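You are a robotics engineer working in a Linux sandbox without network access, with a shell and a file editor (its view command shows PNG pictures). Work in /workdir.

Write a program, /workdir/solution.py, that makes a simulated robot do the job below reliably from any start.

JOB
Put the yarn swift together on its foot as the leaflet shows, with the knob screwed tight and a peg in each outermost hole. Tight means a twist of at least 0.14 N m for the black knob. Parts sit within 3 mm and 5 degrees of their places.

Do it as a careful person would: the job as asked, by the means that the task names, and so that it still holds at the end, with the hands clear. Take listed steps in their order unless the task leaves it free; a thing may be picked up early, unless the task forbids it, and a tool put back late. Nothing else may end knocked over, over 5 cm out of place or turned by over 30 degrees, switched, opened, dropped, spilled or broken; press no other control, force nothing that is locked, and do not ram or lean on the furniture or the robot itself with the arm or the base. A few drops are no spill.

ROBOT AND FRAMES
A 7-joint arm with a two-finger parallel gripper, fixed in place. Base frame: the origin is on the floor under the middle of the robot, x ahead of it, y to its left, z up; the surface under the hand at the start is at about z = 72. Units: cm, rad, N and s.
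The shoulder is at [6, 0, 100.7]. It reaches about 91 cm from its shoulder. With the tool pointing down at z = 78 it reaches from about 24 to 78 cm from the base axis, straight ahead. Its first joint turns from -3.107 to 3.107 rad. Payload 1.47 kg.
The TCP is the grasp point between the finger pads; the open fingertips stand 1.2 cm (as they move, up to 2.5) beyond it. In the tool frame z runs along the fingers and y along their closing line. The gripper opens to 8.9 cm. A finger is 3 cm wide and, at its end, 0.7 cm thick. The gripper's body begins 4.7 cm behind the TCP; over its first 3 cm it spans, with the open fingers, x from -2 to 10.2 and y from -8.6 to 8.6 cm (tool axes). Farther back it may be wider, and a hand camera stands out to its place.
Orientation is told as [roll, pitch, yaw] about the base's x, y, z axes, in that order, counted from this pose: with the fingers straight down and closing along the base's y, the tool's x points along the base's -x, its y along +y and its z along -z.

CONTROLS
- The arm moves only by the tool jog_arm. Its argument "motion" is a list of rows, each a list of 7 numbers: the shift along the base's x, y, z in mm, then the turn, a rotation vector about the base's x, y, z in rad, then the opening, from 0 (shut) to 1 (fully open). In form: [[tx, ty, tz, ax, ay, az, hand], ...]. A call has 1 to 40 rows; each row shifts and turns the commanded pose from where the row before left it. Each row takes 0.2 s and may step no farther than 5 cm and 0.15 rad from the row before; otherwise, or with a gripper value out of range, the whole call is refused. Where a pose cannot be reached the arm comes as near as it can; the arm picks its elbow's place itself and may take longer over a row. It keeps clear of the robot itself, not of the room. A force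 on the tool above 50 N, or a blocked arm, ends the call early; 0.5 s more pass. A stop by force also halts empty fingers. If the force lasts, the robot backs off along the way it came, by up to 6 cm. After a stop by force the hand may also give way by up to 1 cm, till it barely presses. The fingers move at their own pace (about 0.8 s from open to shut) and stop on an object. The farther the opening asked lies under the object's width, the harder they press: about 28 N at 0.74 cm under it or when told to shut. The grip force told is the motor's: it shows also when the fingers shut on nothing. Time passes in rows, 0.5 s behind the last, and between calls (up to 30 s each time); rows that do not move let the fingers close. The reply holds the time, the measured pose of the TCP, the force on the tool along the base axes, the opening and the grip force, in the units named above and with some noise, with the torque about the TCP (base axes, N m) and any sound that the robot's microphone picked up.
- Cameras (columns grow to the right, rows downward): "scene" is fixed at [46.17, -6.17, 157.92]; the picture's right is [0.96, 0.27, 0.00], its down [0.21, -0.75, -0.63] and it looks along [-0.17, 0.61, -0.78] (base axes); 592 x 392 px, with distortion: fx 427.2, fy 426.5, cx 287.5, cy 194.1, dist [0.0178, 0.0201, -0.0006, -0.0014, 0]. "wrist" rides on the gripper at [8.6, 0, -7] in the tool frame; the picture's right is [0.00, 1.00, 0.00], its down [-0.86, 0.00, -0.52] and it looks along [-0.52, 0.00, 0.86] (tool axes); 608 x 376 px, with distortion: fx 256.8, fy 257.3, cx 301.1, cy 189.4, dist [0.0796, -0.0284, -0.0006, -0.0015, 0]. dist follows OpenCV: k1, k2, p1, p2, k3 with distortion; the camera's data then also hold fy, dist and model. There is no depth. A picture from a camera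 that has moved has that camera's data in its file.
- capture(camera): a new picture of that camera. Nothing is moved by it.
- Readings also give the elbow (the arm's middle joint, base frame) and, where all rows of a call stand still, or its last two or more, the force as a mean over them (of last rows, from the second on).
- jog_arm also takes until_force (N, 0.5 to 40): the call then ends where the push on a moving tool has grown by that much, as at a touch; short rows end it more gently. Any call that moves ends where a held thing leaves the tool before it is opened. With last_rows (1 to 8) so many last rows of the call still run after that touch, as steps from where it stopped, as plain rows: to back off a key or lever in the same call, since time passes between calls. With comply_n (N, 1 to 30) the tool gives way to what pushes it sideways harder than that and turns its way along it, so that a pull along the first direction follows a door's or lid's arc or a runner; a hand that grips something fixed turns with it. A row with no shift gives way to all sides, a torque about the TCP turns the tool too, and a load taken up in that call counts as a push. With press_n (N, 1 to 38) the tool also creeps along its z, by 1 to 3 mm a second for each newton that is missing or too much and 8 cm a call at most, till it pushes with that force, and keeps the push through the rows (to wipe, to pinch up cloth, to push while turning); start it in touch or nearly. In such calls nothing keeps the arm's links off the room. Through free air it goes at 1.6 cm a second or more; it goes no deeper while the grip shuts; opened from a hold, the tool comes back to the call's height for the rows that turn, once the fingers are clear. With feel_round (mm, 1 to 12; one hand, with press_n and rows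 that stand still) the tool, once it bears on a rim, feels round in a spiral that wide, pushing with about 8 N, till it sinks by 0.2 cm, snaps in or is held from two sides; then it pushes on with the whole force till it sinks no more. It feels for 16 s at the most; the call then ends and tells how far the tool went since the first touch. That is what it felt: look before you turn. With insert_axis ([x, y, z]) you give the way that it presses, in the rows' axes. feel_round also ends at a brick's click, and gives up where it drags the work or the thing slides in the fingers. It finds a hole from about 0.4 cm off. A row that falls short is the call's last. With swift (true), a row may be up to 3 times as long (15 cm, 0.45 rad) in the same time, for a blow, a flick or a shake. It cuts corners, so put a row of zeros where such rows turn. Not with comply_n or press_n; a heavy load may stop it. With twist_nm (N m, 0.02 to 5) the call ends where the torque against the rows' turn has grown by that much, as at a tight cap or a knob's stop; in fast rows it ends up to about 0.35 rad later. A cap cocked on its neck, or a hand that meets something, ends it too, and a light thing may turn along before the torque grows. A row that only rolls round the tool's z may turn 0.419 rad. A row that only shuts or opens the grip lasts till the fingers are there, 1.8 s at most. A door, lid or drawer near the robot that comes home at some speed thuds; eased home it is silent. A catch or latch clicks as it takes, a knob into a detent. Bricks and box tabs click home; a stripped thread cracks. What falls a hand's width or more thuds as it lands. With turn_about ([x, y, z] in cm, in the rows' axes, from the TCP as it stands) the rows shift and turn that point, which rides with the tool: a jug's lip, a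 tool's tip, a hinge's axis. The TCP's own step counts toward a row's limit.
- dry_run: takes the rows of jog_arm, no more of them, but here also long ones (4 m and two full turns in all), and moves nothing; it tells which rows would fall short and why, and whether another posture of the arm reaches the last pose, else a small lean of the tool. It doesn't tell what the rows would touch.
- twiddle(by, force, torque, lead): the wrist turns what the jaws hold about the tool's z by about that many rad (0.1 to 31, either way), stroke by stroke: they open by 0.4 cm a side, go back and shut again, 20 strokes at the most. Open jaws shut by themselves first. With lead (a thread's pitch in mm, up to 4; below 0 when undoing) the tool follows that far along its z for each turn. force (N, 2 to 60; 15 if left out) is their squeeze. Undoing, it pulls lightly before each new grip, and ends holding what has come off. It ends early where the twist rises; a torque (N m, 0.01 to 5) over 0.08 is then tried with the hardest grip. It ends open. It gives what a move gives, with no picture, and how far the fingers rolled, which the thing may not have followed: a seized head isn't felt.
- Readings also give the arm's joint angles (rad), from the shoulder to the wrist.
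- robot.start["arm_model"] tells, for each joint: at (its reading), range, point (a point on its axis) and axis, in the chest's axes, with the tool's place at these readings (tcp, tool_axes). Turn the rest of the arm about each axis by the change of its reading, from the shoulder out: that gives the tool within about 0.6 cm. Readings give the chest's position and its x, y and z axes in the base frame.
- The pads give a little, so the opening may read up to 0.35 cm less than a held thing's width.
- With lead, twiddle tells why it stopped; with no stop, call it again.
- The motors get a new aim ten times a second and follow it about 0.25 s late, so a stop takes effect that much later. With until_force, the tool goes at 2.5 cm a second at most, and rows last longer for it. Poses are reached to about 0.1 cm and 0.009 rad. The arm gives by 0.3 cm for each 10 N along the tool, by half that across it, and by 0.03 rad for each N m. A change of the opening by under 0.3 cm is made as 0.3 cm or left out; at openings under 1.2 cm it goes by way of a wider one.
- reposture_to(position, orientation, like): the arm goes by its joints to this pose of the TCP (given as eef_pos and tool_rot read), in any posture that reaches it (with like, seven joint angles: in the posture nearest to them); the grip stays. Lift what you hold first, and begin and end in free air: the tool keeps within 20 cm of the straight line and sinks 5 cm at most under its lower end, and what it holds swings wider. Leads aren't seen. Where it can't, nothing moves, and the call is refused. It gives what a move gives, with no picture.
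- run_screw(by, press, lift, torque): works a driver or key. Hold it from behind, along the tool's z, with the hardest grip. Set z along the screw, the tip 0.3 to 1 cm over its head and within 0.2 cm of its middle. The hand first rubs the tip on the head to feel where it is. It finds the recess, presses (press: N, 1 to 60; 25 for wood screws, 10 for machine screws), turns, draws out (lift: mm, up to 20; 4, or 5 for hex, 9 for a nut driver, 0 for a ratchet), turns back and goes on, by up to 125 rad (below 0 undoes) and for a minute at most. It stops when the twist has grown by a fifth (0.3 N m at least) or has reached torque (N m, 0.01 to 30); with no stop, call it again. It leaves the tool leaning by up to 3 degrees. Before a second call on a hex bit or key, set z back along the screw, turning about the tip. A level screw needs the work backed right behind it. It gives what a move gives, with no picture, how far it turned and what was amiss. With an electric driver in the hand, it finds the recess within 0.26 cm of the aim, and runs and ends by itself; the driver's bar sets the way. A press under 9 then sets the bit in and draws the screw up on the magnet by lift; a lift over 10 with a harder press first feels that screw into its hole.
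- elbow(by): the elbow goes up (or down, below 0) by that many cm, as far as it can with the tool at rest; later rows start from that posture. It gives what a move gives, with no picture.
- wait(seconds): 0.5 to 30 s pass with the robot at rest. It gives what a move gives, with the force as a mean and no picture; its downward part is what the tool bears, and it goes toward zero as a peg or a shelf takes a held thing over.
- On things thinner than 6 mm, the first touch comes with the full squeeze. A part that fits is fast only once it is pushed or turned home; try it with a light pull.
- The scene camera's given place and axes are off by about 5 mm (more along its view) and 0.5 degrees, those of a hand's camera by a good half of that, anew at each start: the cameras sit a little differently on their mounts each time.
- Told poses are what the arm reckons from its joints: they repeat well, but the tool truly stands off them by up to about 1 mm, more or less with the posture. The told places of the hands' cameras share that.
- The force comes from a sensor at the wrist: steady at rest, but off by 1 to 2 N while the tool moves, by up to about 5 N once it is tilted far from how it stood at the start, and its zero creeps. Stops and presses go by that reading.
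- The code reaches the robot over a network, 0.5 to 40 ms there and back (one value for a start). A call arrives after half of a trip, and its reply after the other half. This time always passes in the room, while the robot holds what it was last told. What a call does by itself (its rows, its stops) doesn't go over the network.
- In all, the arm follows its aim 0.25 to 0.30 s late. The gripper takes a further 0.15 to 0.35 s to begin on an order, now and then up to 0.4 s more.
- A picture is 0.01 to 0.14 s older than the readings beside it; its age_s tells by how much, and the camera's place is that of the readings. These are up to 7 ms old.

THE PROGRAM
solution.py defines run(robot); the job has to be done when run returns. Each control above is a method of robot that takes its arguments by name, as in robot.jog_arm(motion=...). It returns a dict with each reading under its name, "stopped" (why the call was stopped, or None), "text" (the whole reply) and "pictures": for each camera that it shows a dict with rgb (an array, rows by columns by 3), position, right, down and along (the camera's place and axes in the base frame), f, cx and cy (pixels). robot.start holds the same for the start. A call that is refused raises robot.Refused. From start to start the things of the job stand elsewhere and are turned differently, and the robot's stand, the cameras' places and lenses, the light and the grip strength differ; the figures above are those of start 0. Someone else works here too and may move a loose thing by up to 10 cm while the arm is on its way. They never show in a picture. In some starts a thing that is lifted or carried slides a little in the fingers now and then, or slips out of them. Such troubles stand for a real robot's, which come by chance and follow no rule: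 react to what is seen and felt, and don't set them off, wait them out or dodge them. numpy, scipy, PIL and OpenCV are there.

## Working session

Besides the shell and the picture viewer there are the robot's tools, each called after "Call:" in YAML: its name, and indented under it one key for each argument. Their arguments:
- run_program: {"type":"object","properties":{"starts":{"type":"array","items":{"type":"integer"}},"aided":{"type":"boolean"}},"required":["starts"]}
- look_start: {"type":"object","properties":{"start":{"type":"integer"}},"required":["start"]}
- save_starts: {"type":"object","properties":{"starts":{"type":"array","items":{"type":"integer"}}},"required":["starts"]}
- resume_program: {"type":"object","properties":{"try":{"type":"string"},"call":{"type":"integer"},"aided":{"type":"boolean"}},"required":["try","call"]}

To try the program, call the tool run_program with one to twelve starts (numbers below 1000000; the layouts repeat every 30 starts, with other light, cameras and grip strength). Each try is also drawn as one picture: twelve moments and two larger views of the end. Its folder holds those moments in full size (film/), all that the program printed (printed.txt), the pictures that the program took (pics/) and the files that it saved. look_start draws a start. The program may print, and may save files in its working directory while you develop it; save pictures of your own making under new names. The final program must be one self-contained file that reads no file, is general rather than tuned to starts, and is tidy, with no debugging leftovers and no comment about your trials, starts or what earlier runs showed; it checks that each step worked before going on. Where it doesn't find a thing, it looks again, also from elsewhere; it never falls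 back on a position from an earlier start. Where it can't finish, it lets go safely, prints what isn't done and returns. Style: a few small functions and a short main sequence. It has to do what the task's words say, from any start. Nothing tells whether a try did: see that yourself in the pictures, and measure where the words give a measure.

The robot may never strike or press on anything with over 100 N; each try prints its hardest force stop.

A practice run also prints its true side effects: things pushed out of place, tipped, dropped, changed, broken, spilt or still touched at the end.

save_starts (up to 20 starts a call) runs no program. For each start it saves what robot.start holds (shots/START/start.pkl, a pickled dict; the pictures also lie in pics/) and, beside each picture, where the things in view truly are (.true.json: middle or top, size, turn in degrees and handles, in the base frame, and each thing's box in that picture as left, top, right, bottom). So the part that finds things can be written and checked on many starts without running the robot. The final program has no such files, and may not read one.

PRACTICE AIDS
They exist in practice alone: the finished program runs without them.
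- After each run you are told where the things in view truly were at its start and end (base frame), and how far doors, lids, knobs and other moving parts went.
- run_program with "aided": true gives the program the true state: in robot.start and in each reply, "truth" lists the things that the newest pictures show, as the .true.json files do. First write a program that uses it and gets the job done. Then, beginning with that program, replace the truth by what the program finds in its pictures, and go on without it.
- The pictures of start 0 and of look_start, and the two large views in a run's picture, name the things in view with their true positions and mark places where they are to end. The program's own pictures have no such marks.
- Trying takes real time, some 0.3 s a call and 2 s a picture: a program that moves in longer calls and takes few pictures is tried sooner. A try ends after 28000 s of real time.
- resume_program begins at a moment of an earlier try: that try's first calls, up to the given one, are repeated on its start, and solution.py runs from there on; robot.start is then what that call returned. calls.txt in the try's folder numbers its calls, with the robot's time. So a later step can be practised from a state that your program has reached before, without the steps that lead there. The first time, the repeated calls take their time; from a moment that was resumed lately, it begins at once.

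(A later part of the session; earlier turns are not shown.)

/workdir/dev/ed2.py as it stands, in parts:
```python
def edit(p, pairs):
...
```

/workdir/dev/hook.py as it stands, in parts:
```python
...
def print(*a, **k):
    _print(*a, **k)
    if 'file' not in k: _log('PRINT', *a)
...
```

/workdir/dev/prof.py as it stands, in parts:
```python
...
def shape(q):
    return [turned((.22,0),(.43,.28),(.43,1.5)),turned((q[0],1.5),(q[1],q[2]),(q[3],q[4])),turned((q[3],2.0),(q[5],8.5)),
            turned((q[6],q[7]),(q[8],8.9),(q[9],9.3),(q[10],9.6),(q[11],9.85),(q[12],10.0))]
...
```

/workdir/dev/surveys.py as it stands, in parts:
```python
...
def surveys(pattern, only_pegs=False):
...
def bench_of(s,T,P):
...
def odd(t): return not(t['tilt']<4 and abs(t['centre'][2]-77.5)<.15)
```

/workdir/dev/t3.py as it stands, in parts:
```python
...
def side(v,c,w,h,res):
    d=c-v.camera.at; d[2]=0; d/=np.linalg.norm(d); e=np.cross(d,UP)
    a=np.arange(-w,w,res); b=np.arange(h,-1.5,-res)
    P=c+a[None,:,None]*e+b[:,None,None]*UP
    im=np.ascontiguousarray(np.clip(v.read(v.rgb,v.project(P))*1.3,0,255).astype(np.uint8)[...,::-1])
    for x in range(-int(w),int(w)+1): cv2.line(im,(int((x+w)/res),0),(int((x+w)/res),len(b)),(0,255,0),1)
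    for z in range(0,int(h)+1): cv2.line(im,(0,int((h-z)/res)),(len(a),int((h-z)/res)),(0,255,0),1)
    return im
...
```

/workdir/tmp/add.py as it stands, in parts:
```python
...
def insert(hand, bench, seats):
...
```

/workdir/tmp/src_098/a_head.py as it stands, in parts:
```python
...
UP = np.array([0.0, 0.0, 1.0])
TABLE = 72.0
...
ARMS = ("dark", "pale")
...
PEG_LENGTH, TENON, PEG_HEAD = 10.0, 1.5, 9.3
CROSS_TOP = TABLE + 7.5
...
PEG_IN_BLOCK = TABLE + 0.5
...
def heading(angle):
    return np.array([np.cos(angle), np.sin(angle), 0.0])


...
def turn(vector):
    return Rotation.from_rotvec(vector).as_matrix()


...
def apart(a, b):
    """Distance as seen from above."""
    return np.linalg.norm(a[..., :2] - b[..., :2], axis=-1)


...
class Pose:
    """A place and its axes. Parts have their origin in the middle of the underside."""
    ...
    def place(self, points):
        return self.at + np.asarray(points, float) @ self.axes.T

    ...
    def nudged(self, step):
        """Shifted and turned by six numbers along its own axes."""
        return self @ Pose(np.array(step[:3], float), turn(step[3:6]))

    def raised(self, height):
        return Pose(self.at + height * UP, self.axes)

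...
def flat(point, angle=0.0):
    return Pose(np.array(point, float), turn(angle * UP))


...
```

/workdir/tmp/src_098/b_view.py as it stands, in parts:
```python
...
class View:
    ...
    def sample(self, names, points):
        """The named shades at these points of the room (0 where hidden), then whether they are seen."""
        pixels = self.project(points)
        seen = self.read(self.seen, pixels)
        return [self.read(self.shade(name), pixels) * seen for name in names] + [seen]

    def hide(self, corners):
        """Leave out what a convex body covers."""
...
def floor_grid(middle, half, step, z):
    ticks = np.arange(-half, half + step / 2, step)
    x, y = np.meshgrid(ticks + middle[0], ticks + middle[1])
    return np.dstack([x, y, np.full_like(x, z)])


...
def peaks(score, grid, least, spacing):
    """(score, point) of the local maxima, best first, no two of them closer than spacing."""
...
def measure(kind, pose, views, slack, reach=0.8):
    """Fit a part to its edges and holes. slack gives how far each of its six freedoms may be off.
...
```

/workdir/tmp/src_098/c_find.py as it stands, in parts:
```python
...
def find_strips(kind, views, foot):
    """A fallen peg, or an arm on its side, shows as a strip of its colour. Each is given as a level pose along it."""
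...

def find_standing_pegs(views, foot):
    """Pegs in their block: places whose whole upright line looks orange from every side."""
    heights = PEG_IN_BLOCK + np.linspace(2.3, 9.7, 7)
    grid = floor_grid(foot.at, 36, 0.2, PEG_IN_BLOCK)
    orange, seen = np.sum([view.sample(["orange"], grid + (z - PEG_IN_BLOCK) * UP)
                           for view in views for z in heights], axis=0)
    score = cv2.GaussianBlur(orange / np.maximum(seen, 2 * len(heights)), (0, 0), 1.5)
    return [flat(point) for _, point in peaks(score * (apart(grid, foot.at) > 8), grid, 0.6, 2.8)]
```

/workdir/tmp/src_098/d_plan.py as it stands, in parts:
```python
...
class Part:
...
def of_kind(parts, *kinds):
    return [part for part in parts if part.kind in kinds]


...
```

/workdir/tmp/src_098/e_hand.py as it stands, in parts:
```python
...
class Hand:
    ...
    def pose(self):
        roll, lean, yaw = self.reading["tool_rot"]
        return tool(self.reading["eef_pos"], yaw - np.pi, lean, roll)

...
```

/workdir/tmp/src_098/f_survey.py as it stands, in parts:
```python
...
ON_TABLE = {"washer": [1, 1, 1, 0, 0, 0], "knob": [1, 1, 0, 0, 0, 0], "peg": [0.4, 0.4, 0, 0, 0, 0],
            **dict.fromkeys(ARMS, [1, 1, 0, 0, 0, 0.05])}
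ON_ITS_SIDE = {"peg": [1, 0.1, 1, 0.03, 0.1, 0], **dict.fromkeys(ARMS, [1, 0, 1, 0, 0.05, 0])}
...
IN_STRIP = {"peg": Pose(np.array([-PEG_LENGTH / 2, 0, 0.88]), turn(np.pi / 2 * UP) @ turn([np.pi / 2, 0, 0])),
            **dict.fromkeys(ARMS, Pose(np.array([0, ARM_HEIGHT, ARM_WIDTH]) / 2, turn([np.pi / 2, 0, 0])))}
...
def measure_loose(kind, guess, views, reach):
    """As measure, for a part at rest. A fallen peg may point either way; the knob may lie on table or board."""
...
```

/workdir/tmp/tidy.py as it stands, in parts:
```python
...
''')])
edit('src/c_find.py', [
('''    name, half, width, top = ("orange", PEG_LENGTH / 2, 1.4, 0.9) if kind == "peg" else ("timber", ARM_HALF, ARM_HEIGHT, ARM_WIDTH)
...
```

```bash
cd /workdir && cat > tmp/fp3.py <<'EOF'
import sys; sys.path.insert(0,'dev')
from surveys import *
FREE=[1,1,1,.15,.15,0]
PEG_BOX=list(product((-1.0, 1.0), (-1.0, 1.0), (0.0, PEG_LENGTH)))
def orange_share(views, foot, lines):
    orange, seen = np.sum([view.sample(["orange"], lines) for view in views], axis=0)
    return (orange * (apart(lines, foot.at) > 6.3)).sum(-1) / np.maximum(seen.sum(-1), 2 * lines.shape[-2])
TILTS = np.array([turn(tilt * heading(a)) for tilt in np.linspace(0, np.pi / 2, 10)
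                  for a in np.linspace(0, 2 * np.pi, 1 + int(36 * np.sin(tilt)), endpoint=False)])
def find_stray(views, foot):
    spots = [floor_grid(foot.at, 44, 0.5, z).reshape(-1, 1, 3) for z in TABLE + np.arange(0.8, 14, 0.7)]
    middles = np.vstack([layer[orange_share(views, foot, layer) > 0.3] for layer in spots])
    if not len(middles): return []
    middles=middles[:30000]
    scores = np.array([orange_share(views, foot, middles + np.outer(np.linspace(-4.5, 4.5, 12), axes[:, 2])) for axes in TILTS])
    found = []
    for k in np.argsort(-scores.max(0))[:600]:
        axes = TILTS[scores[:, k].argmax()]
        p=Pose(middles[k,0] - PEG_LENGTH / 2 * axes[:, 2], axes)
        if scores[:, k].max() > 0.5 and all(np.linalg.norm(peg.place(5*UP)-middles[k,0]) > 3 for peg,_ in found):
            found.append((p,scores[:, k].max()))
    return found[:4]
def both(guess,views,reach=.8):
    return max((measure('peg',w,views,FREE,reach) for w in (guess,guess.nudged([0,0,PEG_LENGTH,0,np.pi,0]))),key=lambda f:f[1])
if __name__=='__main__':
  last=None;cnt=0
  for run,i,n,s,T,P in surveys(sys.argv[1]):
    b,loose=bench_of(s,T,P)
    if len(of_kind(b.fitted,*ARMS))<2 or not any(map(odd,loose)): continue
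    cnt=cnt+1 if run==last else 0; last=run
    if cnt>3: continue
    t0=time.time()
    g=[x for x in find_standing_pegs(b.views,b.foot) if all(apart(x.at,b.cross.place(p.pose.at))>1.5 for p in of_kind(b.fitted,'peg'))]
    st=[f for f in (measure('peg',x,b.views,ON_TABLE['peg'],.8) for x in g) if f[1]>.4]
    old=[measure_loose('peg', strip @ IN_STRIP['peg'], b.views, 0.8)[1] for strip in find_strips('peg', b.views, b.foot)]
    V=[copy(v) for v in b.views]
    for v in V:
        v.seen=v.seen.copy()
        for p in [f[0] for f in st]+[b.cross@p.pose for p in of_kind(b.fitted,'peg')]: v.hide(p.place(PEG_BOX))
    m=find_stray(V,b.foot)
    print(run,i,len(loose),len(st),[(t['centre'],t['tilt']) for t in loose if odd(t)],'old',np.round(old,2),round(time.time()-t0,1))
    O=[t for t in loose if odd(t)]; out=[]
    for p,sc in m:
        q,sh=both(p,V); e=min(np.linalg.norm(q.place(5*UP)-t['centre']) for t in O)
        out.append(f"{sc:.2f} sh {sh:.2f} t{np.degrees(q.tilt):.0f} e{e:.1f}")
    print('     ',' | '.join(out))
EOF
python tmp/fp3.py '099*,090*'
```

```text
090_start270 70 3 1 [([23.1, 61.2, 72.9], 90), ([31.6, 29.4, 73.1], 93)] old [0.92 1.   0.28 0.18] 3.5
      0.99 sh 0.92 t92 e0.1 | 0.78 sh 1.00 t91 e0.1 | 0.76 sh 0.67 t142 e3.6 | 0.74 sh 0.72 t144 e2.4
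090_start270 73 3 1 [([23.1, 61.2, 72.9], 90), ([31.6, 29.4, 73.1], 93)] old [1.   0.9  0.22 0.25] 3.8
      0.97 sh 0.93 t92 e0.1 | 0.79 sh 0.83 t122 e1.0 | 0.65 sh 0.54 t144 e2.3 | 0.65 sh 0.36 t42 e2.9
090_start270 76 3 0 [([23.1, 61.2, 72.9], 90), ([31.6, 29.4, 73.1], 93)] old [1.   0.94 0.45] 3.7
      1.00 sh 0.95 t92 e0.1 | 0.79 sh 1.00 t90 e0.1 | 0.75 sh 0.61 t78 e2.5 | 0.74 sh 0.72 t81 e1.8
090_start270 79 3 1 [([23.1, 61.2, 72.9], 90), ([31.6, 29.4, 73.1], 93)] old [1.   0.93 0.4  0.21] 3.5
      0.97 sh 0.93 t93 e0.1 | 0.80 sh 1.00 t91 e0.1 | 0.76 sh 0.45 t131 e17.2 | 0.67 sh 0.54 t94 e3.0
090_start271 79 1 0 [([62.3, 47.8, 72.9], 90)] old [1.   0.27 0.18 0.21] 3.1
      0.99 sh 1.00 t91 e0.2 | 0.79 sh 0.49 t54 e2.7 | 0.77 sh 0.65 t99 e2.3 | 0.71 sh 0.50 t164 e3.4
090_start271 82 1 0 [([62.3, 47.8, 72.9], 90)] old [1.   0.28 0.19 0.2 ] 3.6
      0.99 sh 1.00 t91 e0.2 | 0.78 sh 0.63 t84 e3.3 | 0.77 sh 0.61 t119 e2.0 | 0.71 sh 0.54 t17 e3.3
090_start271 85 1 0 [([62.3, 47.8, 72.9], 90)] old [1.   0.27 0.17 0.19] 3.4
      0.99 sh 1.00 t91 e0.2 | 0.78 sh 0.65 t97 e2.4 | 0.78 sh 0.52 t55 e2.3 | 0.70 sh 0.61 t8 e3.7
090_start271 88 1 0 [([62.3, 47.8, 72.9], 90)] old [1.   0.24 0.19 0.19] 3.3
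      0.99 sh 1.00 t91 e0.2 | 0.78 sh 0.63 t84 e3.0 | 0.76 sh 0.54 t113 e2.8 | 0.70 sh 0.38 t35 e3.7
090_start272 40 4 3 [([41.2, 56.1, 72.9], 90)] old [0.94 0.29 0.28 0.37] 3.5
      0.82 sh 0.72 t113 e0.6 | 0.66 sh 0.57 t139 e2.0 | 0.58 sh 0.61 t82 e4.1 | 0.52 sh 0.14 t11 e10.8
090_start272 47 4 3 [([41.2, 56.1, 72.9], 90)] old [0.96 0.31 0.3  0.37] 3.7
      0.82 sh 0.96 t93 e0.2 | 0.62 sh 0.65 t97 e3.0 | 0.61 sh 0.62 t126 e2.0 | 0.51 sh 0.14 t12 e10.7
090_start272 54 4 3 [([41.2, 56.1, 72.9], 90)] old [0.95 0.33 0.28 0.38] 3.5
      0.82 sh 0.95 t94 e0.2 | 0.63 sh 0.65 t84 e3.3 | 0.62 sh 0.59 t127 e2.2 | 0.51 sh 0.31 t2 e5.2
090_start272 61 4 3 [([41.2, 56.1, 72.9], 90)] old [0.94 0.34 0.29 0.36] 3.5
      0.83 sh 0.91 t94 e0.3 | 0.64 sh 0.59 t138 e2.1 | 0.58 sh 0.60 t82 e4.1 | 0.51 sh 0.14 t11 e10.7
090_start275 40 4 3 [([42.1, 80.3, 72.9], 90)] old [0.37 1.   0.33 0.19] 3.3
      
090_start275 51 3 2 [([42.1, 80.3, 72.9], 90)] old [1.   0.42 0.17 0.16] 3.1
      0.52 sh 0.35 t151 e4.0 | 0.51 sh 0.64 t44 e3.5
090_start275 62 2 1 [([42.1, 80.3, 72.9], 90)] old [1.   0.24 0.16 0.18] 3.1
      0.56 sh 0.35 t127 e6.2 | 0.52 sh 0.67 t138 e3.7
090_start275 73 1 0 [([42.1, 80.3, 72.9], 90)] old [1.   0.27 0.15 0.18] 2.8
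      0.53 sh 0.62 t43 e3.8 | 0.52 sh 0.95 t99 e1.0 | 0.51 sh 0.34 t123 e4.6
090_start277 73 1 0 [([45.1, 31.1, 73.1], 93)] old [0.86 0.19 0.28] 3.0
      1.00 sh 0.87 t90 e0.1 | 0.77 sh 0.62 t174 e2.7 | 0.69 sh 0.59 t75 e2.7 | 0.67 sh 0.41 t151 e6.0
090_start277 76 1 0 [([45.1, 31.1, 73.1], 93)] old [0.89 0.2  0.28] 3.7
      1.00 sh 0.87 t91 e0.1 | 0.78 sh 0.59 t171 e2.7 | 0.71 sh 0.62 t78 e2.8 | 0.67 sh 0.39 t150 e6.0
090_start277 79 1 0 [([45.1, 31.1, 73.1], 93)] old [0.87 0.2  0.26] 3.0
      1.00 sh 0.87 t92 e0.1 | 0.77 sh 0.59 t170 e2.6 | 0.70 sh 0.61 t75 e2.9 | 0.67 sh 0.38 t133 e4.4
090_start277 82 1 0 [([45.1, 31.1, 73.1], 93)] old [0.9  0.19 0.28] 3.4
      1.00 sh 0.90 t92 e0.1 | 0.77 sh 0.52 t171 e2.5 | 0.71 sh 0.60 t78 e3.2 | 0.67 sh 0.42 t134 e4.4
090_start278 51 3 2 [([47.4, 33.1, 72.9], 90)] old [0.42 0.95 0.19 0.2 ] 3.3
      0.68 sh 0.60 t45 e2.2 | 0.66 sh 0.45 t154 e8.6 | 0.61 sh 0.24 t157 e13.1 | 0.59 sh 0.45 t35 e2.5
090_start278 62 2 1 [([47.4, 33.1, 72.9], 90)] old [0.26 0.92 0.2  0.33] 2.9
      0.68 sh 0.57 t44 e1.8 | 0.66 sh 0.28 t21 e8.7 | 0.64 sh 0.29 t159 e11.3 | 0.60 sh 0.50 t35 e2.6
090_start278 73 1 0 [([47.4, 33.1, 72.9], 90)] old [0.27 0.94 0.2  0.21] 3.0
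      0.67 sh 0.17 t159 e7.8 | 0.66 sh 0.61 t45 e2.2 | 0.64 sh 0.26 t159 e11.2 | 0.59 sh 0.57 t40 e2.7
090_start278 76 1 0 [([47.4, 33.1, 72.9], 90)] old [0.97 0.17 0.2 ] 2.9
      0.96 sh 0.97 t89 e0.1 | 0.77 sh 0.75 t88 e2.9 | 0.72 sh 0.67 t115 e2.7 | 0.71 sh 0.33 t21 e5.7
090_start279 73 3 0 [([42.8, 33.5, 72.9], 90), ([21.8, 30.1, 72.9], 90), ([31.7, 25.5, 72.9], 90)] old [0.98 0.9  1.  ] 4.1
      1.00 sh 0.98 t90 e0.1 | 0.99 sh 0.90 t90 e0.1 | 0.96 sh 1.00 t89 e0.1 | 0.81 sh 0.76 t89 e3.0
090_start279 76 3 0 [([42.8, 33.5, 72.9], 90), ([21.8, 30.1, 72.9], 90), ([31.7, 25.5, 72.9], 90)] old [0.95 0.96 0.97 0.28] 5.1
      0.99 sh 0.96 t89 e0.1 | 0.99 sh 0.96 t91 e0.1 | 0.92 sh 0.98 t90 e0.1 | 0.87 sh 0.81 t119 e2.5
090_start279 79 3 0 [([42.8, 33.5, 72.9], 90), ([21.8, 30.1, 72.9], 90), ([31.7, 25.5, 72.9], 90)] old [0.97 0.9  0.99] 4.5
      1.00 sh 0.97 t91 e0.1 | 0.98 sh 0.89 t90 e0.1 | 0.97 sh 1.00 t90 e0.0 | 0.79 sh 0.74 t90 e2.9
090_start279 82 3 0 [([42.8, 33.5, 72.9], 90), ([21.8, 30.1, 72.9], 90), ([31.7, 25.5, 72.9], 90)] old [0.99 0.94 1.  ] 4.4
      0.99 sh 0.99 t90 e0.1 | 0.99 sh 0.94 t90 e0.1 | 0.96 sh 1.00 t90 e0.1 | 0.80 sh 0.50 t146 e3.6
090_start281 66 4 4 [([46.8, 51.5, 77.0], 0)] old [0.41 0.2  0.55 0.35] 3.3
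      
090_start281 74 4 4 [([46.8, 51.5, 77.0], 0)] old [0.41 0.17 0.37 0.61] 3.2
      
090_start281 85 3 3 [([46.8, 51.5, 77.0], 0)] old [0.38 0.2 ] 2.8
      
090_start281 96 2 2 [([46.8, 51.5, 77.0], 0)] old [0.3  0.31 0.17 0.57] 3.1
      
090_start282 79 1 0 [([54.9, 46.9, 76.8], 22)] old [0.27 0.73 0.17 0.18] 3.0
      0.83 sh 1.00 t22 e0.2 | 0.72 sh 1.00 t158 e1.1 | 0.72 sh 0.54 t21 e3.9 | 0.59 sh 0.39 t35 e4.2
090_start282 82 1 0 [([54.9, 46.9, 76.8], 22)] old [0.26 0.73 0.17 0.18] 2.9
      0.83 sh 1.00 t21 e0.2 | 0.78 sh 0.57 t21 e2.3 | 0.67 sh 1.00 t157 e1.1 | 0.58 sh 0.34 t36 e4.3
090_start282 85 1 0 [([54.9, 46.9, 76.8], 22)] old [0.26 0.73 0.14 0.18] 2.8
      0.84 sh 1.00 t22 e0.2 | 0.73 sh 1.00 t157 e1.1 | 0.72 sh 0.52 t21 e3.7 | 0.59 sh 0.30 t149 e4.0
090_start282 88 1 0 [([54.9, 46.9, 76.8], 22)] old [0.26 0.71 0.17 0.17] 3.1
      0.84 sh 1.00 t21 e0.2 | 0.72 sh 1.00 t157 e1.1 | 0.72 sh 0.50 t21 e4.0 | 0.59 sh 0.33 t32 e4.4
099_start309 41 4 4 [([45.2, 34.8, 77.0], 1)] old [0.4  0.4  0.47 0.2 ] 3.2
      
099_start309 44 4 4 [([45.2, 34.8, 77.0], 1)] old [0.41 0.25 0.17 0.29] 3.4
      0.60 sh 0.15 t49 e10.0 | 0.50 sh 0.15 t29 e7.9
099_start309 47 4 2 [([45.2, 34.8, 77.0], 1)] old [0.5  0.71] 2.8
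      0.51 sh 0.13 t124 e18.9
099_start75 91 2 1 [([47.8, 20.4, 73.3], 91)] old [0.92 0.27 0.15 0.23] 3.6
      0.96 sh 0.98 t92 e0.2 | 0.76 sh 0.42 t151 e4.3 | 0.74 sh 0.54 t111 e3.6 | 0.73 sh 0.69 t85 e3.0
099_start75 94 2 1 [([47.8, 20.4, 73.3], 91)] old [0.87 0.12 0.2  0.19] 3.5
      0.98 sh 0.83 t113 e1.3 | 0.84 sh 0.63 t138 e3.2 | 0.77 sh 0.50 t151 e2.7 | 0.75 sh 0.51 t29 e2.9
099_start75 97 2 0 [([47.8, 20.4, 73.3], 91)] old [0.94 0.82 0.18 0.07] 3.7
      0.98 sh 0.94 t92 e0.2 | 0.76 sh 0.56 t94 e3.0 | 0.72 sh 0.76 t90 e2.7 | 0.67 sh 0.43 t159 e11.9
099_start76 48 3 0 [([41.0, 45.3, 72.9], 90), ([45.1, 48.8, 72.9], 90)] old [0.89 0.99 0.32] 3.9
      1.00 sh 0.99 t90 e0.2 | 0.85 sh 0.78 t89 e2.6 | 0.82 sh 0.81 t94 e3.6 | 0.80 sh 0.31 t139 e6.0
099_start76 51 3 1 [([41.0, 45.3, 72.9], 90), ([45.1, 48.8, 72.9], 90)] old [0.99 0.91 0.24] 3.4
      1.00 sh 1.00 t90 e0.1 | 0.89 sh 0.43 t13 e1.0 | 0.80 sh 0.77 t91 e3.0 | 0.77 sh 0.40 t38 e4.0
099_start76 54 3 0 [([41.0, 45.3, 72.9], 90), ([45.1, 48.8, 72.9], 90)] old [0.47 0.96 0.78 0.36] 4.9
      1.00 sh 0.79 t90 e0.1 | 0.99 sh 0.96 t91 e0.1 | 0.85 sh 0.41 t21 e2.4 | 0.80 sh 0.42 t118 e3.1
099_start76 57 3 1 [([41.0, 45.3, 72.9], 90), ([45.1, 48.8, 72.9], 90)] old [0.99 0.9  0.25] 3.7
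      1.00 sh 0.99 t90 e0.2 | 0.90 sh 0.40 t18 e1.7 | 0.83 sh 0.57 t43 e5.0 | 0.82 sh 0.80 t90 e2.9
099_start77 52 4 3 [([64.1, 36.5, 72.9], 90)] old [0.99 0.37 0.37] 3.4
      1.00 sh 0.99 t92 e0.0 | 0.90 sh 0.72 t114 e1.7 | 0.86 sh 0.73 t123 e2.7 | 0.84 sh 0.64 t61 e2.7
099_start77 55 4 3 [([64.1, 36.5, 72.9], 90)] old [0.86 0.22 0.32 0.35] 3.9
      0.90 sh 0.84 t104 e0.1 | 0.77 sh 0.55 t42 e3.2 | 0.70 sh 0.28 t3 e3.6 | 0.67 sh 0.47 t146 e3.7
099_start77 58 4 1 [([64.1, 36.5, 72.9], 90)] old [0.45 0.61 0.85] 3.4
      0.67 sh 0.53 t129 e5.0 | 0.66 sh 0.86 t91 e0.0 | 0.60 sh 0.26 t130 e3.5 | 0.58 sh 0.58 t163 e12.3
099_start78 48 4 4 [([46.2, 46.0, 76.8], 22)] old [0.39 0.37 0.25] 2.9
      0.50 sh 0.26 t29 e6.2
099_start78 51 4 3 [([46.2, 46.0, 76.8], 22)] old [0.49 0.36 0.36] 3.0
      0.56 sh 0.14 t6 e8.2 | 0.52 sh 0.18 t161 e8.1 | 0.50 sh 0.17 t45 e4.5 | 0.50 sh 0.27 t40 e8.1
099_start78 54 4 1 [([46.2, 46.0, 76.8], 22)] old [0.34 0.37] 3.3
      0.81 sh 0.86 t20 e1.7 | 0.67 sh 0.97 t158 e0.6 | 0.67 sh 0.22 t120 e4.6 | 0.65 sh 0.14 t55 e10.3
099_start79 40 4 3 [([54.8, 39.1, 72.9], 90)] old [0.84 0.37 0.25] 3.0
      0.71 sh 0.76 t112 e1.2 | 0.64 sh 0.29 t14 e4.4 | 0.60 sh 0.38 t11 e5.0 | 0.57 sh 0.61 t145 e3.7
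099_start79 43 4 3 [([54.8, 39.1, 72.9], 90)] old [0.81 0.37 0.4 ] 3.0
      0.54 sh 0.23 t141 e1.6 | 0.53 sh 0.72 t150 e3.9 | 0.51 sh 0.19 t11 e8.2
099_start79 46 4 0 [([54.8, 39.1, 72.9], 90)] old [0.92 0.26 0.32] 4.1
      0.79 sh 0.59 t170 e4.5 | 0.79 sh 0.27 t49 e5.1 | 0.77 sh 0.92 t83 e0.1 | 0.74 sh 0.63 t8 e7.6
099_start83 53 4 3 [([50.4, 41.1, 72.9], 90)] old [0.96 0.31 0.37 0.25] 4.1
      0.99 sh 0.96 t90 e0.0 | 0.88 sh 0.86 t90 e2.7 | 0.67 sh 0.60 t91 e2.8 | 0.64 sh 0.39 t11 e3.6
099_start83 61 4 3 [([50.4, 41.1, 72.9], 90)] old [0.94 0.26 0.37 0.32] 3.6
      0.98 sh 0.94 t90 e1.2 | 0.84 sh 0.81 t90 e0.9 | 0.74 sh 0.57 t133 e3.5 | 0.73 sh 0.88 t92 e3.9
099_start83 67 4 2 [([50.6, 47.7, 72.9], 90), ([50.4, 41.1, 72.9], 90)] old [0.96 1.   0.36 0.39] 3.7
      0.98 sh 0.95 t90 e0.1 | 0.86 sh 0.83 t91 e3.2 | 0.77 sh 1.00 t91 e0.1 | 0.72 sh 0.81 t88 e7.3
099_start83 70 4 2 [([50.6, 47.7, 72.9], 90), ([50.4, 41.1, 72.9], 90)] old [0.96 0.98] 3.1
      0.99 sh 0.83 t111 e0.2 | 0.95 sh 0.56 t112 e6.1 | 0.95 sh 0.55 t137 e2.7 | 0.95 sh 0.45 t145 e8.3
099_start84 84 2 1 [([54.2, 41.9, 84.5], 0)] old [0.33 0.3  0.27 0.18] 3.6
      0.83 sh 0.89 t0 e0.1 | 0.65 sh 0.32 t174 e4.5 | 0.64 sh 0.24 t140 e2.3 | 0.60 sh 0.34 t144 e3.2
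099_start84 87 2 1 [([54.2, 41.9, 84.5], 0)] old [0.15 0.22 0.22 0.14] 3.7
      0.54 sh 0.23 t21 e5.9 | 0.54 sh 0.88 t20 e1.5 | 0.53 sh 0.41 t21 e2.2 | 0.52 sh 0.10 t176 e13.5
099_start84 90 2 0 [([54.2, 41.9, 84.5], 0)] old [0.25 0.28 0.32] 3.5
      0.74 sh 0.82 t9 e13.5 | 0.66 sh 0.55 t8 e15.8 | 0.62 sh 0.38 t135 e18.9 | 0.62 sh 0.72 t118 e18.0
099_start84 93 2 1 [([54.2, 41.9, 84.5], 0)] old [0.18 0.3  0.23] 3.2
      0.84 sh 0.92 t179 e0.8 | 0.67 sh 0.46 t21 e3.2 | 0.62 sh 0.44 t53 e3.1 | 0.60 sh 0.12 t160 e7.2
```

```bash
cd /workdir
cat dev/ed2.py; python - <<'EOF'
import sys; sys.path.insert(0,'dev')
from ed2 import edit
edit('src/c_find.py', [
(('def find_standing_pegs(views, foot):', '    score = cv2.GaussianBlur(orange'),
'''def find_standing_pegs(views, foot, stance):
    """Pegs at the height and tilt of a stance: places whose whole line looks orange from every side."""
    line = stance.place(np.outer(np.linspace(2.3, 9.7, 7), UP))
    grid = floor_grid(foot.at, 36, 0.2, 0.0)
    orange, seen = np.sum([view.sample(["orange"], grid + point) for view in views for point in line], axis=0)
'''),
('2 * len(heights)', '2 * len(line)'),
('    return [flat(point) for _, point in peaks(score * (apart(grid, foot.at) > 8), grid, 0.6, 2.8)]',
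 '    return [flat(point) @ stance for _, point in peaks(score * (apart(grid, foot.at) > 7), grid, 0.6, 2.8)]'),
])
EOF
cat > tmp/fp4.py <<'EOF'
import sys; sys.path.insert(0,'dev')
from surveys import *
FREE=[.5,.5,.5,.1,.1,0]
last=None;cnt=0
for run,i,n,s,T,P in surveys(sys.argv[1]):
    b,loose=bench_of(s,T,P)
    O=[t for t in loose if odd(t) and (t['tilt']<85 or t['centre'][2]>73.6)]
    if len(of_kind(b.fitted,*ARMS))<2 or not O: continue
    cnt=cnt+1 if run==last else 0; last=run
    if cnt>3: continue
    t0=time.time()
    allp=[t for t in T if t['name']=='swift peg']
    def tag(q):
        t=min(allp,key=lambda t:np.linalg.norm(q.place(5*UP)-t['centre'])); return f"t{np.degrees(q.tilt):.0f} e{np.linalg.norm(q.place(5*UP)-t['centre']):.1f}{'*' if t in O else ''}"
    print(run,i,len(loose),[(t['centre'],t['tilt']) for t in O])
    st=[measure('peg',x,b.views,ON_TABLE['peg'],.8) for x in find_standing_pegs(b.views,b.foot,flat(PEG_IN_BLOCK*UP))]
    print('   block',' | '.join(f"{sh:.2f} {tag(q)}" for q,sh in st if sh>.4))
    S=[flat(CROSS_TOP*UP)]+[Pose(TABLE*UP,turn(.38*heading(b.cross.angle+k*np.pi/2))) for k in range(4)]
    G=[g for x in S for g in find_standing_pegs(b.views,b.foot,x)]
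    F=sorted([measure('peg',g,b.views,FREE,.8) for g in G],key=lambda f:-f[1])
    print('   stray',len(G),' | '.join(f"{sh:.2f} {tag(q)}" for q,sh in F if sh>.55))
    F=[measure_loose('peg', strip @ IN_STRIP['peg'], b.views, 0.8) for strip in find_strips('peg', b.views, b.foot)]
    print('   strip',' | '.join(f"{sh:.2f} {tag(q)}" for q,sh in F if sh>.5),round(time.time()-t0,1))
EOF
python tmp/fp4.py '099*,090_start282,070*'
```

```text
def edit(p, pairs):
    s=open(p).read()
    for a,b in pairs:
        if isinstance(a,tuple):
            i=s.index(a[0]); j=s.index(a[1],i); s=s[:i]+b+s[j:]
        else:
            assert s.count(a)==1,(p,a,s.count(a)); s=s.replace(a,b)
    open(p,'w').write(s)
070_start212 60 2 [([42.3, 39.6, 84.5], 0)]
   block 0.95 t0 e0.1
   stray 5 1.00 t2 e0.3 | 0.66 t4 e1.0 | 0.58 t15 e1.2
   strip  3.4
070_start212 63 2 [([42.3, 39.6, 84.5], 0)]
   block 0.89 t0 e0.1
   stray 4 1.00 t1 e0.2 | 0.77 t3 e1.3
   strip  2.8
070_start212 66 2 [([42.3, 39.6, 84.5], 0)]
   block 0.95 t0 e0.1
   stray 6 1.00 t2 e0.3 | 0.96 t1 e0.1 | 0.75 t4 e0.8 | 0.59 t13 e1.0
   strip  3.4
070_start212 69 2 [([42.3, 39.6, 84.5], 0)]
   block 0.88 t0 e0.1
   stray 6 0.94 t0 e0.2* | 0.72 t3 e0.8 | 0.65 t14 e1.0
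   strip  3.1
070_start213 41 4 [([54.1, 36.6, 76.1], 39)]
   block 0.88 t0 e0.1 | 0.90 t0 e0.1 | 0.90 t0 e0.1
   stray 8 0.60 t16 e1.1
   strip  3.8
070_start213 44 4 [([54.1, 36.6, 76.1], 39)]
   block 0.87 t0 e0.1 | 0.88 t0 e0.1 | 0.80 t0 e0.1
   stray 7 0.68 t13 e1.5 | 0.63 t13 e1.0 | 0.59 t13 e1.2
   strip  3.5
070_start213 47 4 [([54.1, 36.6, 76.1], 39)]
   block 0.85 t0 e0.1 | 0.81 t0 e0.1 | 0.92 t0 e0.1
   stray 10 0.64 t2 e6.6 | 0.61 t11 e1.0 | 0.57 t30 e0.8*
   strip  4.3
070_start213 50 4 [([54.1, 36.6, 76.1], 39)]
   block 0.83 t0 e0.1 | 0.84 t0 e0.1 | 0.92 t0 e0.1
   stray 10 0.64 t15 e1.3 | 0.62 t19 e1.4
   strip  3.8
070_start214 60 2 [([55.5, 38.2, 74.0], 106)]
   block 0.91 t0 e0.0
   stray 9 0.76 t1 e1.4 | 0.60 t24 e3.2*
   strip 0.75 t91 e1.1* 3.8
070_start214 70 1 [([55.5, 38.2, 74.0], 106)]
   block 
   stray 6 0.73 t0 e1.4 | 0.57 t24 e2.7*
   strip 0.76 t91 e1.1* 3.0
070_start214 73 1 [([55.5, 38.2, 74.0], 106)]
   block 
   stray 6 0.99 t1 e0.2 | 0.69 t1 e1.6
   strip 0.78 t90 e1.1* 3.0
070_start217 52 3 [([54.7, 25.4, 74.0], 106)]
   block 0.84 t0 e0.1 | 0.82 t0 e0.1
   stray 9 0.60 t15 e1.4
   strip 0.57 t91 e1.1* 3.8
070_start217 55 3 [([54.7, 25.4, 74.0], 106)]
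   block 0.79 t0 e0.1 | 0.77 t0 e0.1
   stray 7 
   strip 0.56 t91 e1.1* 3.3
070_start217 58 3 [([54.7, 25.4, 74.0], 106)]
   block 0.81 t0 e0.1 | 0.85 t0 e0.1
   stray 5 
   strip  2.4
070_start217 61 3 [([54.7, 25.4, 74.0], 106)]
   block 0.73 t0 e0.1 | 0.89 t0 e0.1
   stray 8 0.57 t24 e1.7
   strip 0.60 t90 e1.2* 3.3
070_start220 52 4 [([56.2, 39.4, 84.5], 0)]
   block 0.91 t0 e0.0 | 0.87 t0 e0.1 | 0.85 t0 e0.0
   stray 6 0.97 t1 e0.1* | 0.57 t24 e1.1
   strip  3.4
070_start220 55 4 [([56.2, 39.4, 84.5], 0)]
   block 0.83 t0 e0.1 | 0.86 t0 e0.1 | 0.79 t0 e0.0
   stray 11 0.97 t0 e0.1* | 0.63 t16 e1.9 | 0.60 t7 e1.1 | 0.58 t16 e2.6 | 0.56 t25 e0.9
   strip 0.63 t90 e7.1 4.3
070_start220 58 4 [([56.2, 39.4, 84.5], 0)]
   block 0.86 t0 e0.0 | 0.76 t0 e0.0 | 0.84 t0 e0.0
   stray 7 0.60 t8 e0.8
   strip  3.8
070_start220 61 4 [([56.2, 39.4, 84.5], 0)]
   block 0.75 t0 e0.0 | 0.81 t0 e0.0 | 0.79 t0 e0.1
   stray 7 0.95 t1 e0.1* | 0.63 t21 e1.7 | 0.59 t17 e1.0
   strip  3.8
070_start221 60 2 [([51.6, 38.8, 74.8], 92), ([51.6, 41.6, 77.6], 20)]
   block 0.41 t0 e0.2*
   stray 8 0.74 t20 e0.5* | 0.63 t0 e1.4
   strip 0.53 t90 e2.1* 4.0
070_start221 63 2 [([51.6, 38.8, 74.8], 92), ([51.6, 41.6, 77.6], 20)]
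   block 0.47 t0 e0.2*
   stray 8 0.68 t19 e1.4* | 0.64 t1 e1.3
   strip  4.3
070_start221 66 2 [([51.6, 38.8, 74.8], 92), ([51.6, 41.6, 77.6], 20)]
   block 0.50 t0 e0.2*
   stray 7 0.97 t1 e0.2 | 0.76 t19 e0.7*
   strip 0.55 t90 e2.1* 4.1
070_start221 69 2 [([51.6, 38.8, 74.8], 92), ([51.6, 41.6, 77.6], 20)]
   block 0.42 t0 e0.1*
   stray 7 
   strip  3.3
090_start282 79 1 [([54.9, 46.9, 76.8], 22)]
   block 
   stray 3 1.00 t0 e0.3 | 1.00 t22 e0.2* | 0.71 t1 e1.4
   strip 0.73 t90 e4.7* 2.5
090_start282 82 1 [([54.9, 46.9, 76.8], 22)]
   block 
   stray 3 1.00 t1 e0.3 | 1.00 t21 e0.2* | 0.71 t1 e1.4
   strip 0.73 t90 e4.7* 2.4
090_start282 85 1 [([54.9, 46.9, 76.8], 22)]
   block 
   stray 3 1.00 t1 e0.2 | 1.00 t1 e0.3 | 0.99 t22 e0.2*
   strip 0.73 t90 e4.7* 2.4
090_start282 88 1 [([54.9, 46.9, 76.8], 22)]
   block 
   stray 3 1.00 t1 e0.2 | 1.00 t0 e0.3 | 1.00 t21 e0.2*
   strip 0.71 t90 e4.6* 2.5
099_start309 41 4 [([45.2, 34.8, 77.0], 1)]
   block 0.82 t0 e0.1 | 0.83 t0 e0.2 | 0.75 t0 e0.2 | 0.80 t0 e0.5*
   stray 11 0.81 t1 e0.2
   strip  4.2
099_start309 44 4 [([45.2, 34.8, 77.0], 1)]
   block 0.83 t0 e0.1 | 0.77 t0 e0.5* | 0.69 t0 e0.1 | 0.70 t0 e0.1
   stray 14 0.66 t21 e1.1* | 0.60 t7 e0.9 | 0.57 t12 e1.3
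   strip  5.1
099_start309 47 4 [([45.2, 34.8, 77.0], 1)]
   block 0.64 t0 e0.2 | 0.84 t0 e0.5*
   stray 5 
   strip 0.71 t90 e7.2 2.6
099_start78 48 4 [([46.2, 46.0, 76.8], 22)]
   block 0.89 t0 e0.1 | 0.93 t0 e0.1 | 0.89 t0 e0.1 | 0.52 t0 e0.8*
   stray 10 0.88 t20 e0.4*
   strip  3.8
099_start78 51 4 [([46.2, 46.0, 76.8], 22)]
   block 0.92 t0 e0.1 | 0.78 t0 e0.2 | 0.76 t0 e0.1
   stray 10 0.62 t23 e1.9* | 0.61 t24 e1.1 | 0.60 t24 e1.4
   strip  3.9
099_start78 54 4 [([46.2, 46.0, 76.8], 22)]
   block 0.77 t0 e0.1
   stray 1 0.98 t21 e0.5*
   strip  2.0
099_start84 84 2 [([54.2, 41.9, 84.5], 0)]
   block 0.84 t0 e0.2
   stray 9 0.85 t0 e0.2* | 0.73 t1 e1.3
   strip  3.9
099_start84 87 2 [([54.2, 41.9, 84.5], 0)]
   block 0.91 t0 e0.1
   stray 4 0.86 t3 e1.3
   strip  3.2
099_start84 90 2 [([54.2, 41.9, 84.5], 0)]
   block 
   stray 3 0.66 t20 e1.2
   strip  2.4
099_start84 93 2 [([54.2, 41.9, 84.5], 0)]
   block 0.92 t0 e0.2
   stray 5 0.92 t1 e0.2* | 0.63 t0 e1.4
   strip  2.8
```

```bash
cd /workdir && cat > tmp/fp5.py <<'EOF'
import sys; sys.path.insert(0,'dev')
from surveys import *
last=None;cnt=0
def both(g,V,sl): return max((measure('peg',w,V,sl,.8) for w in (g,g.nudged([0,0,PEG_LENGTH,0,np.pi,0]))),key=lambda f:f[1])
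for run,i,n,s,T,P in surveys(sys.argv[1]):
    b,loose=bench_of(s,T,P)
    O=[t for t in loose if t['tilt']>60]
    if len(of_kind(b.fitted,*ARMS))<2 or not O: continue
    cnt=cnt+1 if run==last else 0; last=run
    if cnt>1: continue
    def tag(q):
        t=min(O,key=lambda t:np.linalg.norm(q.place(5*UP)-t['centre'])); return f"t{np.degrees(q.tilt):.0f} e{np.linalg.norm(q.place(5*UP)-t['centre']):.1f}"
    S=[x@IN_STRIP['peg'] for x in find_strips('peg', b.views, b.foot)]
    out=[]
    for sl,hs in ((ON_ITS_SIDE['peg'],(0,)),([.5,.5,.5,.1,.1,0],(0,)),([.5,.5,.5,.1,.1,0],(0,1.6))):
        F=[max((both(g.raised(h),b.views,sl) for h in hs),key=lambda f:f[1]) for g in S]
        out.append(', '.join(f"{sh:.2f} {tag(q)}" for q,sh in F if sh>.55))
    print(run[2:].replace('_start',':'),i,[(t['centre'][2],t['tilt']) for t in O],' || '.join(out))
EOF
python tmp/fp5.py '099*,090*,070*'
```

```text
0:210 71 [(72.9, 90)] 1.00 t90 e0.1 || 1.00 t90 e0.1 || 1.00 t90 e0.1
0:210 74 [(72.9, 90)] 0.99 t90 e0.1 || 0.99 t90 e0.2 || 0.99 t90 e0.2
0:211 70 [(73.1, 93)] 0.93 t90 e0.4 || 0.94 t92 e0.3 || 0.94 t92 e0.3
0:211 76 [(73.1, 93)] 0.93 t90 e0.3 || 0.92 t92 e0.3 || 0.92 t92 e0.3
0:214 60 [(74.0, 106)] 0.75 t91 e1.1 || 0.97 t104 e0.1 || 0.97 t104 e0.1
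0:214 70 [(74.0, 106)] 0.76 t91 e1.1 || 0.95 t104 e0.1 || 0.95 t104 e0.1
0:215 40 [(72.9, 90)] 0.97 t90 e0.1 || 0.97 t90 e0.1 || 0.97 t90 e0.1
0:215 50 [(72.9, 90)] 0.99 t90 e0.1 || 0.99 t90 e0.1 || 0.99 t90 e0.1
0:216 40 [(72.9, 90)] 0.99 t90 e0.1 || 0.99 t90 e0.2 || 0.99 t90 e0.2
0:216 50 [(72.9, 90)] 0.97 t89 e0.1 || 0.97 t90 e0.2 || 0.97 t90 e0.2
0:217 52 [(74.0, 106)] 0.57 t91 e1.1 || 0.84 t104 e0.2 || 0.84 t104 e0.2
0:217 55 [(74.0, 106)] 0.56 t91 e1.1 || 0.81 t104 e0.2 || 0.81 t104 e0.2
0:218 76 [(72.9, 90)] 0.99 t91 e0.2 || 1.00 t90 e0.2 || 1.00 t90 e0.2
0:218 82 [(72.9, 90)] 0.99 t91 e0.2 || 0.99 t90 e0.2 || 0.99 t90 e0.2
0:219 63 [(72.9, 90)] 1.00 t90 e0.1 || 1.00 t91 e0.1 || 1.00 t91 e0.1
0:219 73 [(72.9, 90)] 1.00 t91 e0.1 || 1.00 t91 e0.1 || 1.00 t91 e0.1
0:221 60 [(74.8, 92)]  || 0.90 t92 e0.3 || 0.94 t90 e0.2
0:221 63 [(74.8, 92)]  || 0.66 t97 e1.2 || 0.76 t91 e1.2
0:270 70 [(72.9, 90), (73.1, 93)] 0.92 t90 e0.2, 1.00 t90 e0.0 || 0.92 t92 e0.1, 1.00 t91 e0.1 || 0.92 t92 e0.1, 1.00 t91 e0.1
0:270 73 [(72.9, 90), (73.1, 93)] 1.00 t90 e0.0, 0.90 t91 e0.2 || 1.00 t90 e0.0, 0.92 t92 e0.1 || 1.00 t90 e0.0, 0.92 t92 e0.1
0:271 79 [(72.9, 90)] 1.00 t91 e0.2 || 1.00 t91 e0.2 || 1.00 t91 e0.2
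0:271 82 [(72.9, 90)] 1.00 t91 e0.2 || 1.00 t91 e0.2 || 1.00 t91 e0.2
0:272 40 [(72.9, 90)] 0.94 t90 e0.1 || 0.94 t90 e0.1 || 0.94 t90 e0.1
0:272 47 [(72.9, 90)] 0.96 t90 e0.1 || 0.96 t91 e0.1 || 0.96 t91 e0.1
0:275 40 [(72.9, 90)] 1.00 t90 e0.1 || 1.00 t90 e0.1 || 1.00 t90 e0.1
0:275 51 [(72.9, 90)] 1.00 t90 e0.1 || 1.00 t90 e0.1 || 1.00 t90 e0.1
0:277 73 [(73.1, 93)] 0.86 t90 e0.2 || 0.87 t91 e0.1 || 0.87 t87 e0.2
0:277 76 [(73.1, 93)] 0.89 t90 e0.2 || 0.89 t92 e0.1 || 0.89 t92 e0.1
0:278 51 [(72.9, 90)] 0.95 t90 e0.0 || 0.96 t89 e0.2 || 0.96 t89 e0.2
0:278 62 [(72.9, 90)] 0.92 t90 e0.0 || 0.94 t89 e0.1 || 0.95 t84 e0.4
0:279 73 [(72.9, 90), (72.9, 90), (72.9, 90)] 0.98 t90 e0.1, 0.90 t90 e0.1, 1.00 t90 e0.1 || 0.98 t90 e0.1, 0.90 t90 e0.1, 1.00 t90 e0.1 || 0.98 t89 e0.1, 0.90 t90 e0.1, 1.00 t90 e0.1
0:279 76 [(72.9, 90), (72.9, 90), (72.9, 90)] 0.95 t90 e0.1, 0.96 t91 e0.1, 0.97 t90 e0.1 || 0.95 t89 e0.1, 0.96 t90 e0.1, 0.97 t90 e0.1 || 0.95 t89 e0.1, 0.96 t90 e0.1, 0.97 t90 e0.1
9:75 91 [(73.3, 91)] 0.92 t90 e0.4 || 0.98 t93 e0.2 || 0.98 t93 e0.2
9:75 94 [(73.3, 91)] 0.87 t91 e0.4 || 0.87 t92 e0.2 || 0.91 t87 e0.2
9:76 48 [(72.9, 90), (72.9, 90)] 0.89 t90 e0.1, 0.99 t90 e0.2 || 0.89 t90 e0.1, 0.99 t90 e0.2 || 0.89 t90 e0.1, 0.99 t88 e0.2
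9:76 51 [(72.9, 90), (72.9, 90)] 0.99 t90 e0.1, 0.91 t90 e0.1 || 0.99 t90 e0.1, 0.92 t90 e0.1 || 0.99 t90 e0.1, 0.92 t90 e0.1
9:77 52 [(72.9, 90)] 0.99 t91 e0.0 || 0.99 t92 e0.0 || 0.99 t92 e0.0
9:77 55 [(72.9, 90)] 0.86 t90 e0.1 || 0.88 t92 e0.1 || 0.88 t92 e0.1
9:79 40 [(72.9, 90)] 0.84 t90 e0.1 || 0.84 t91 e0.1 || 0.84 t91 e0.1
9:79 43 [(72.9, 90)] 0.81 t90 e0.1 || 0.81 t90 e0.1 || 0.81 t90 e0.1
9:83 53 [(72.9, 90)] 0.96 t90 e0.0 || 0.96 t90 e0.0 || 0.96 t89 e0.0
9:83 61 [(72.9, 90)] 0.94 t90 e0.0 || 0.94 t90 e0.0 || 0.94 t90 e0.0
```

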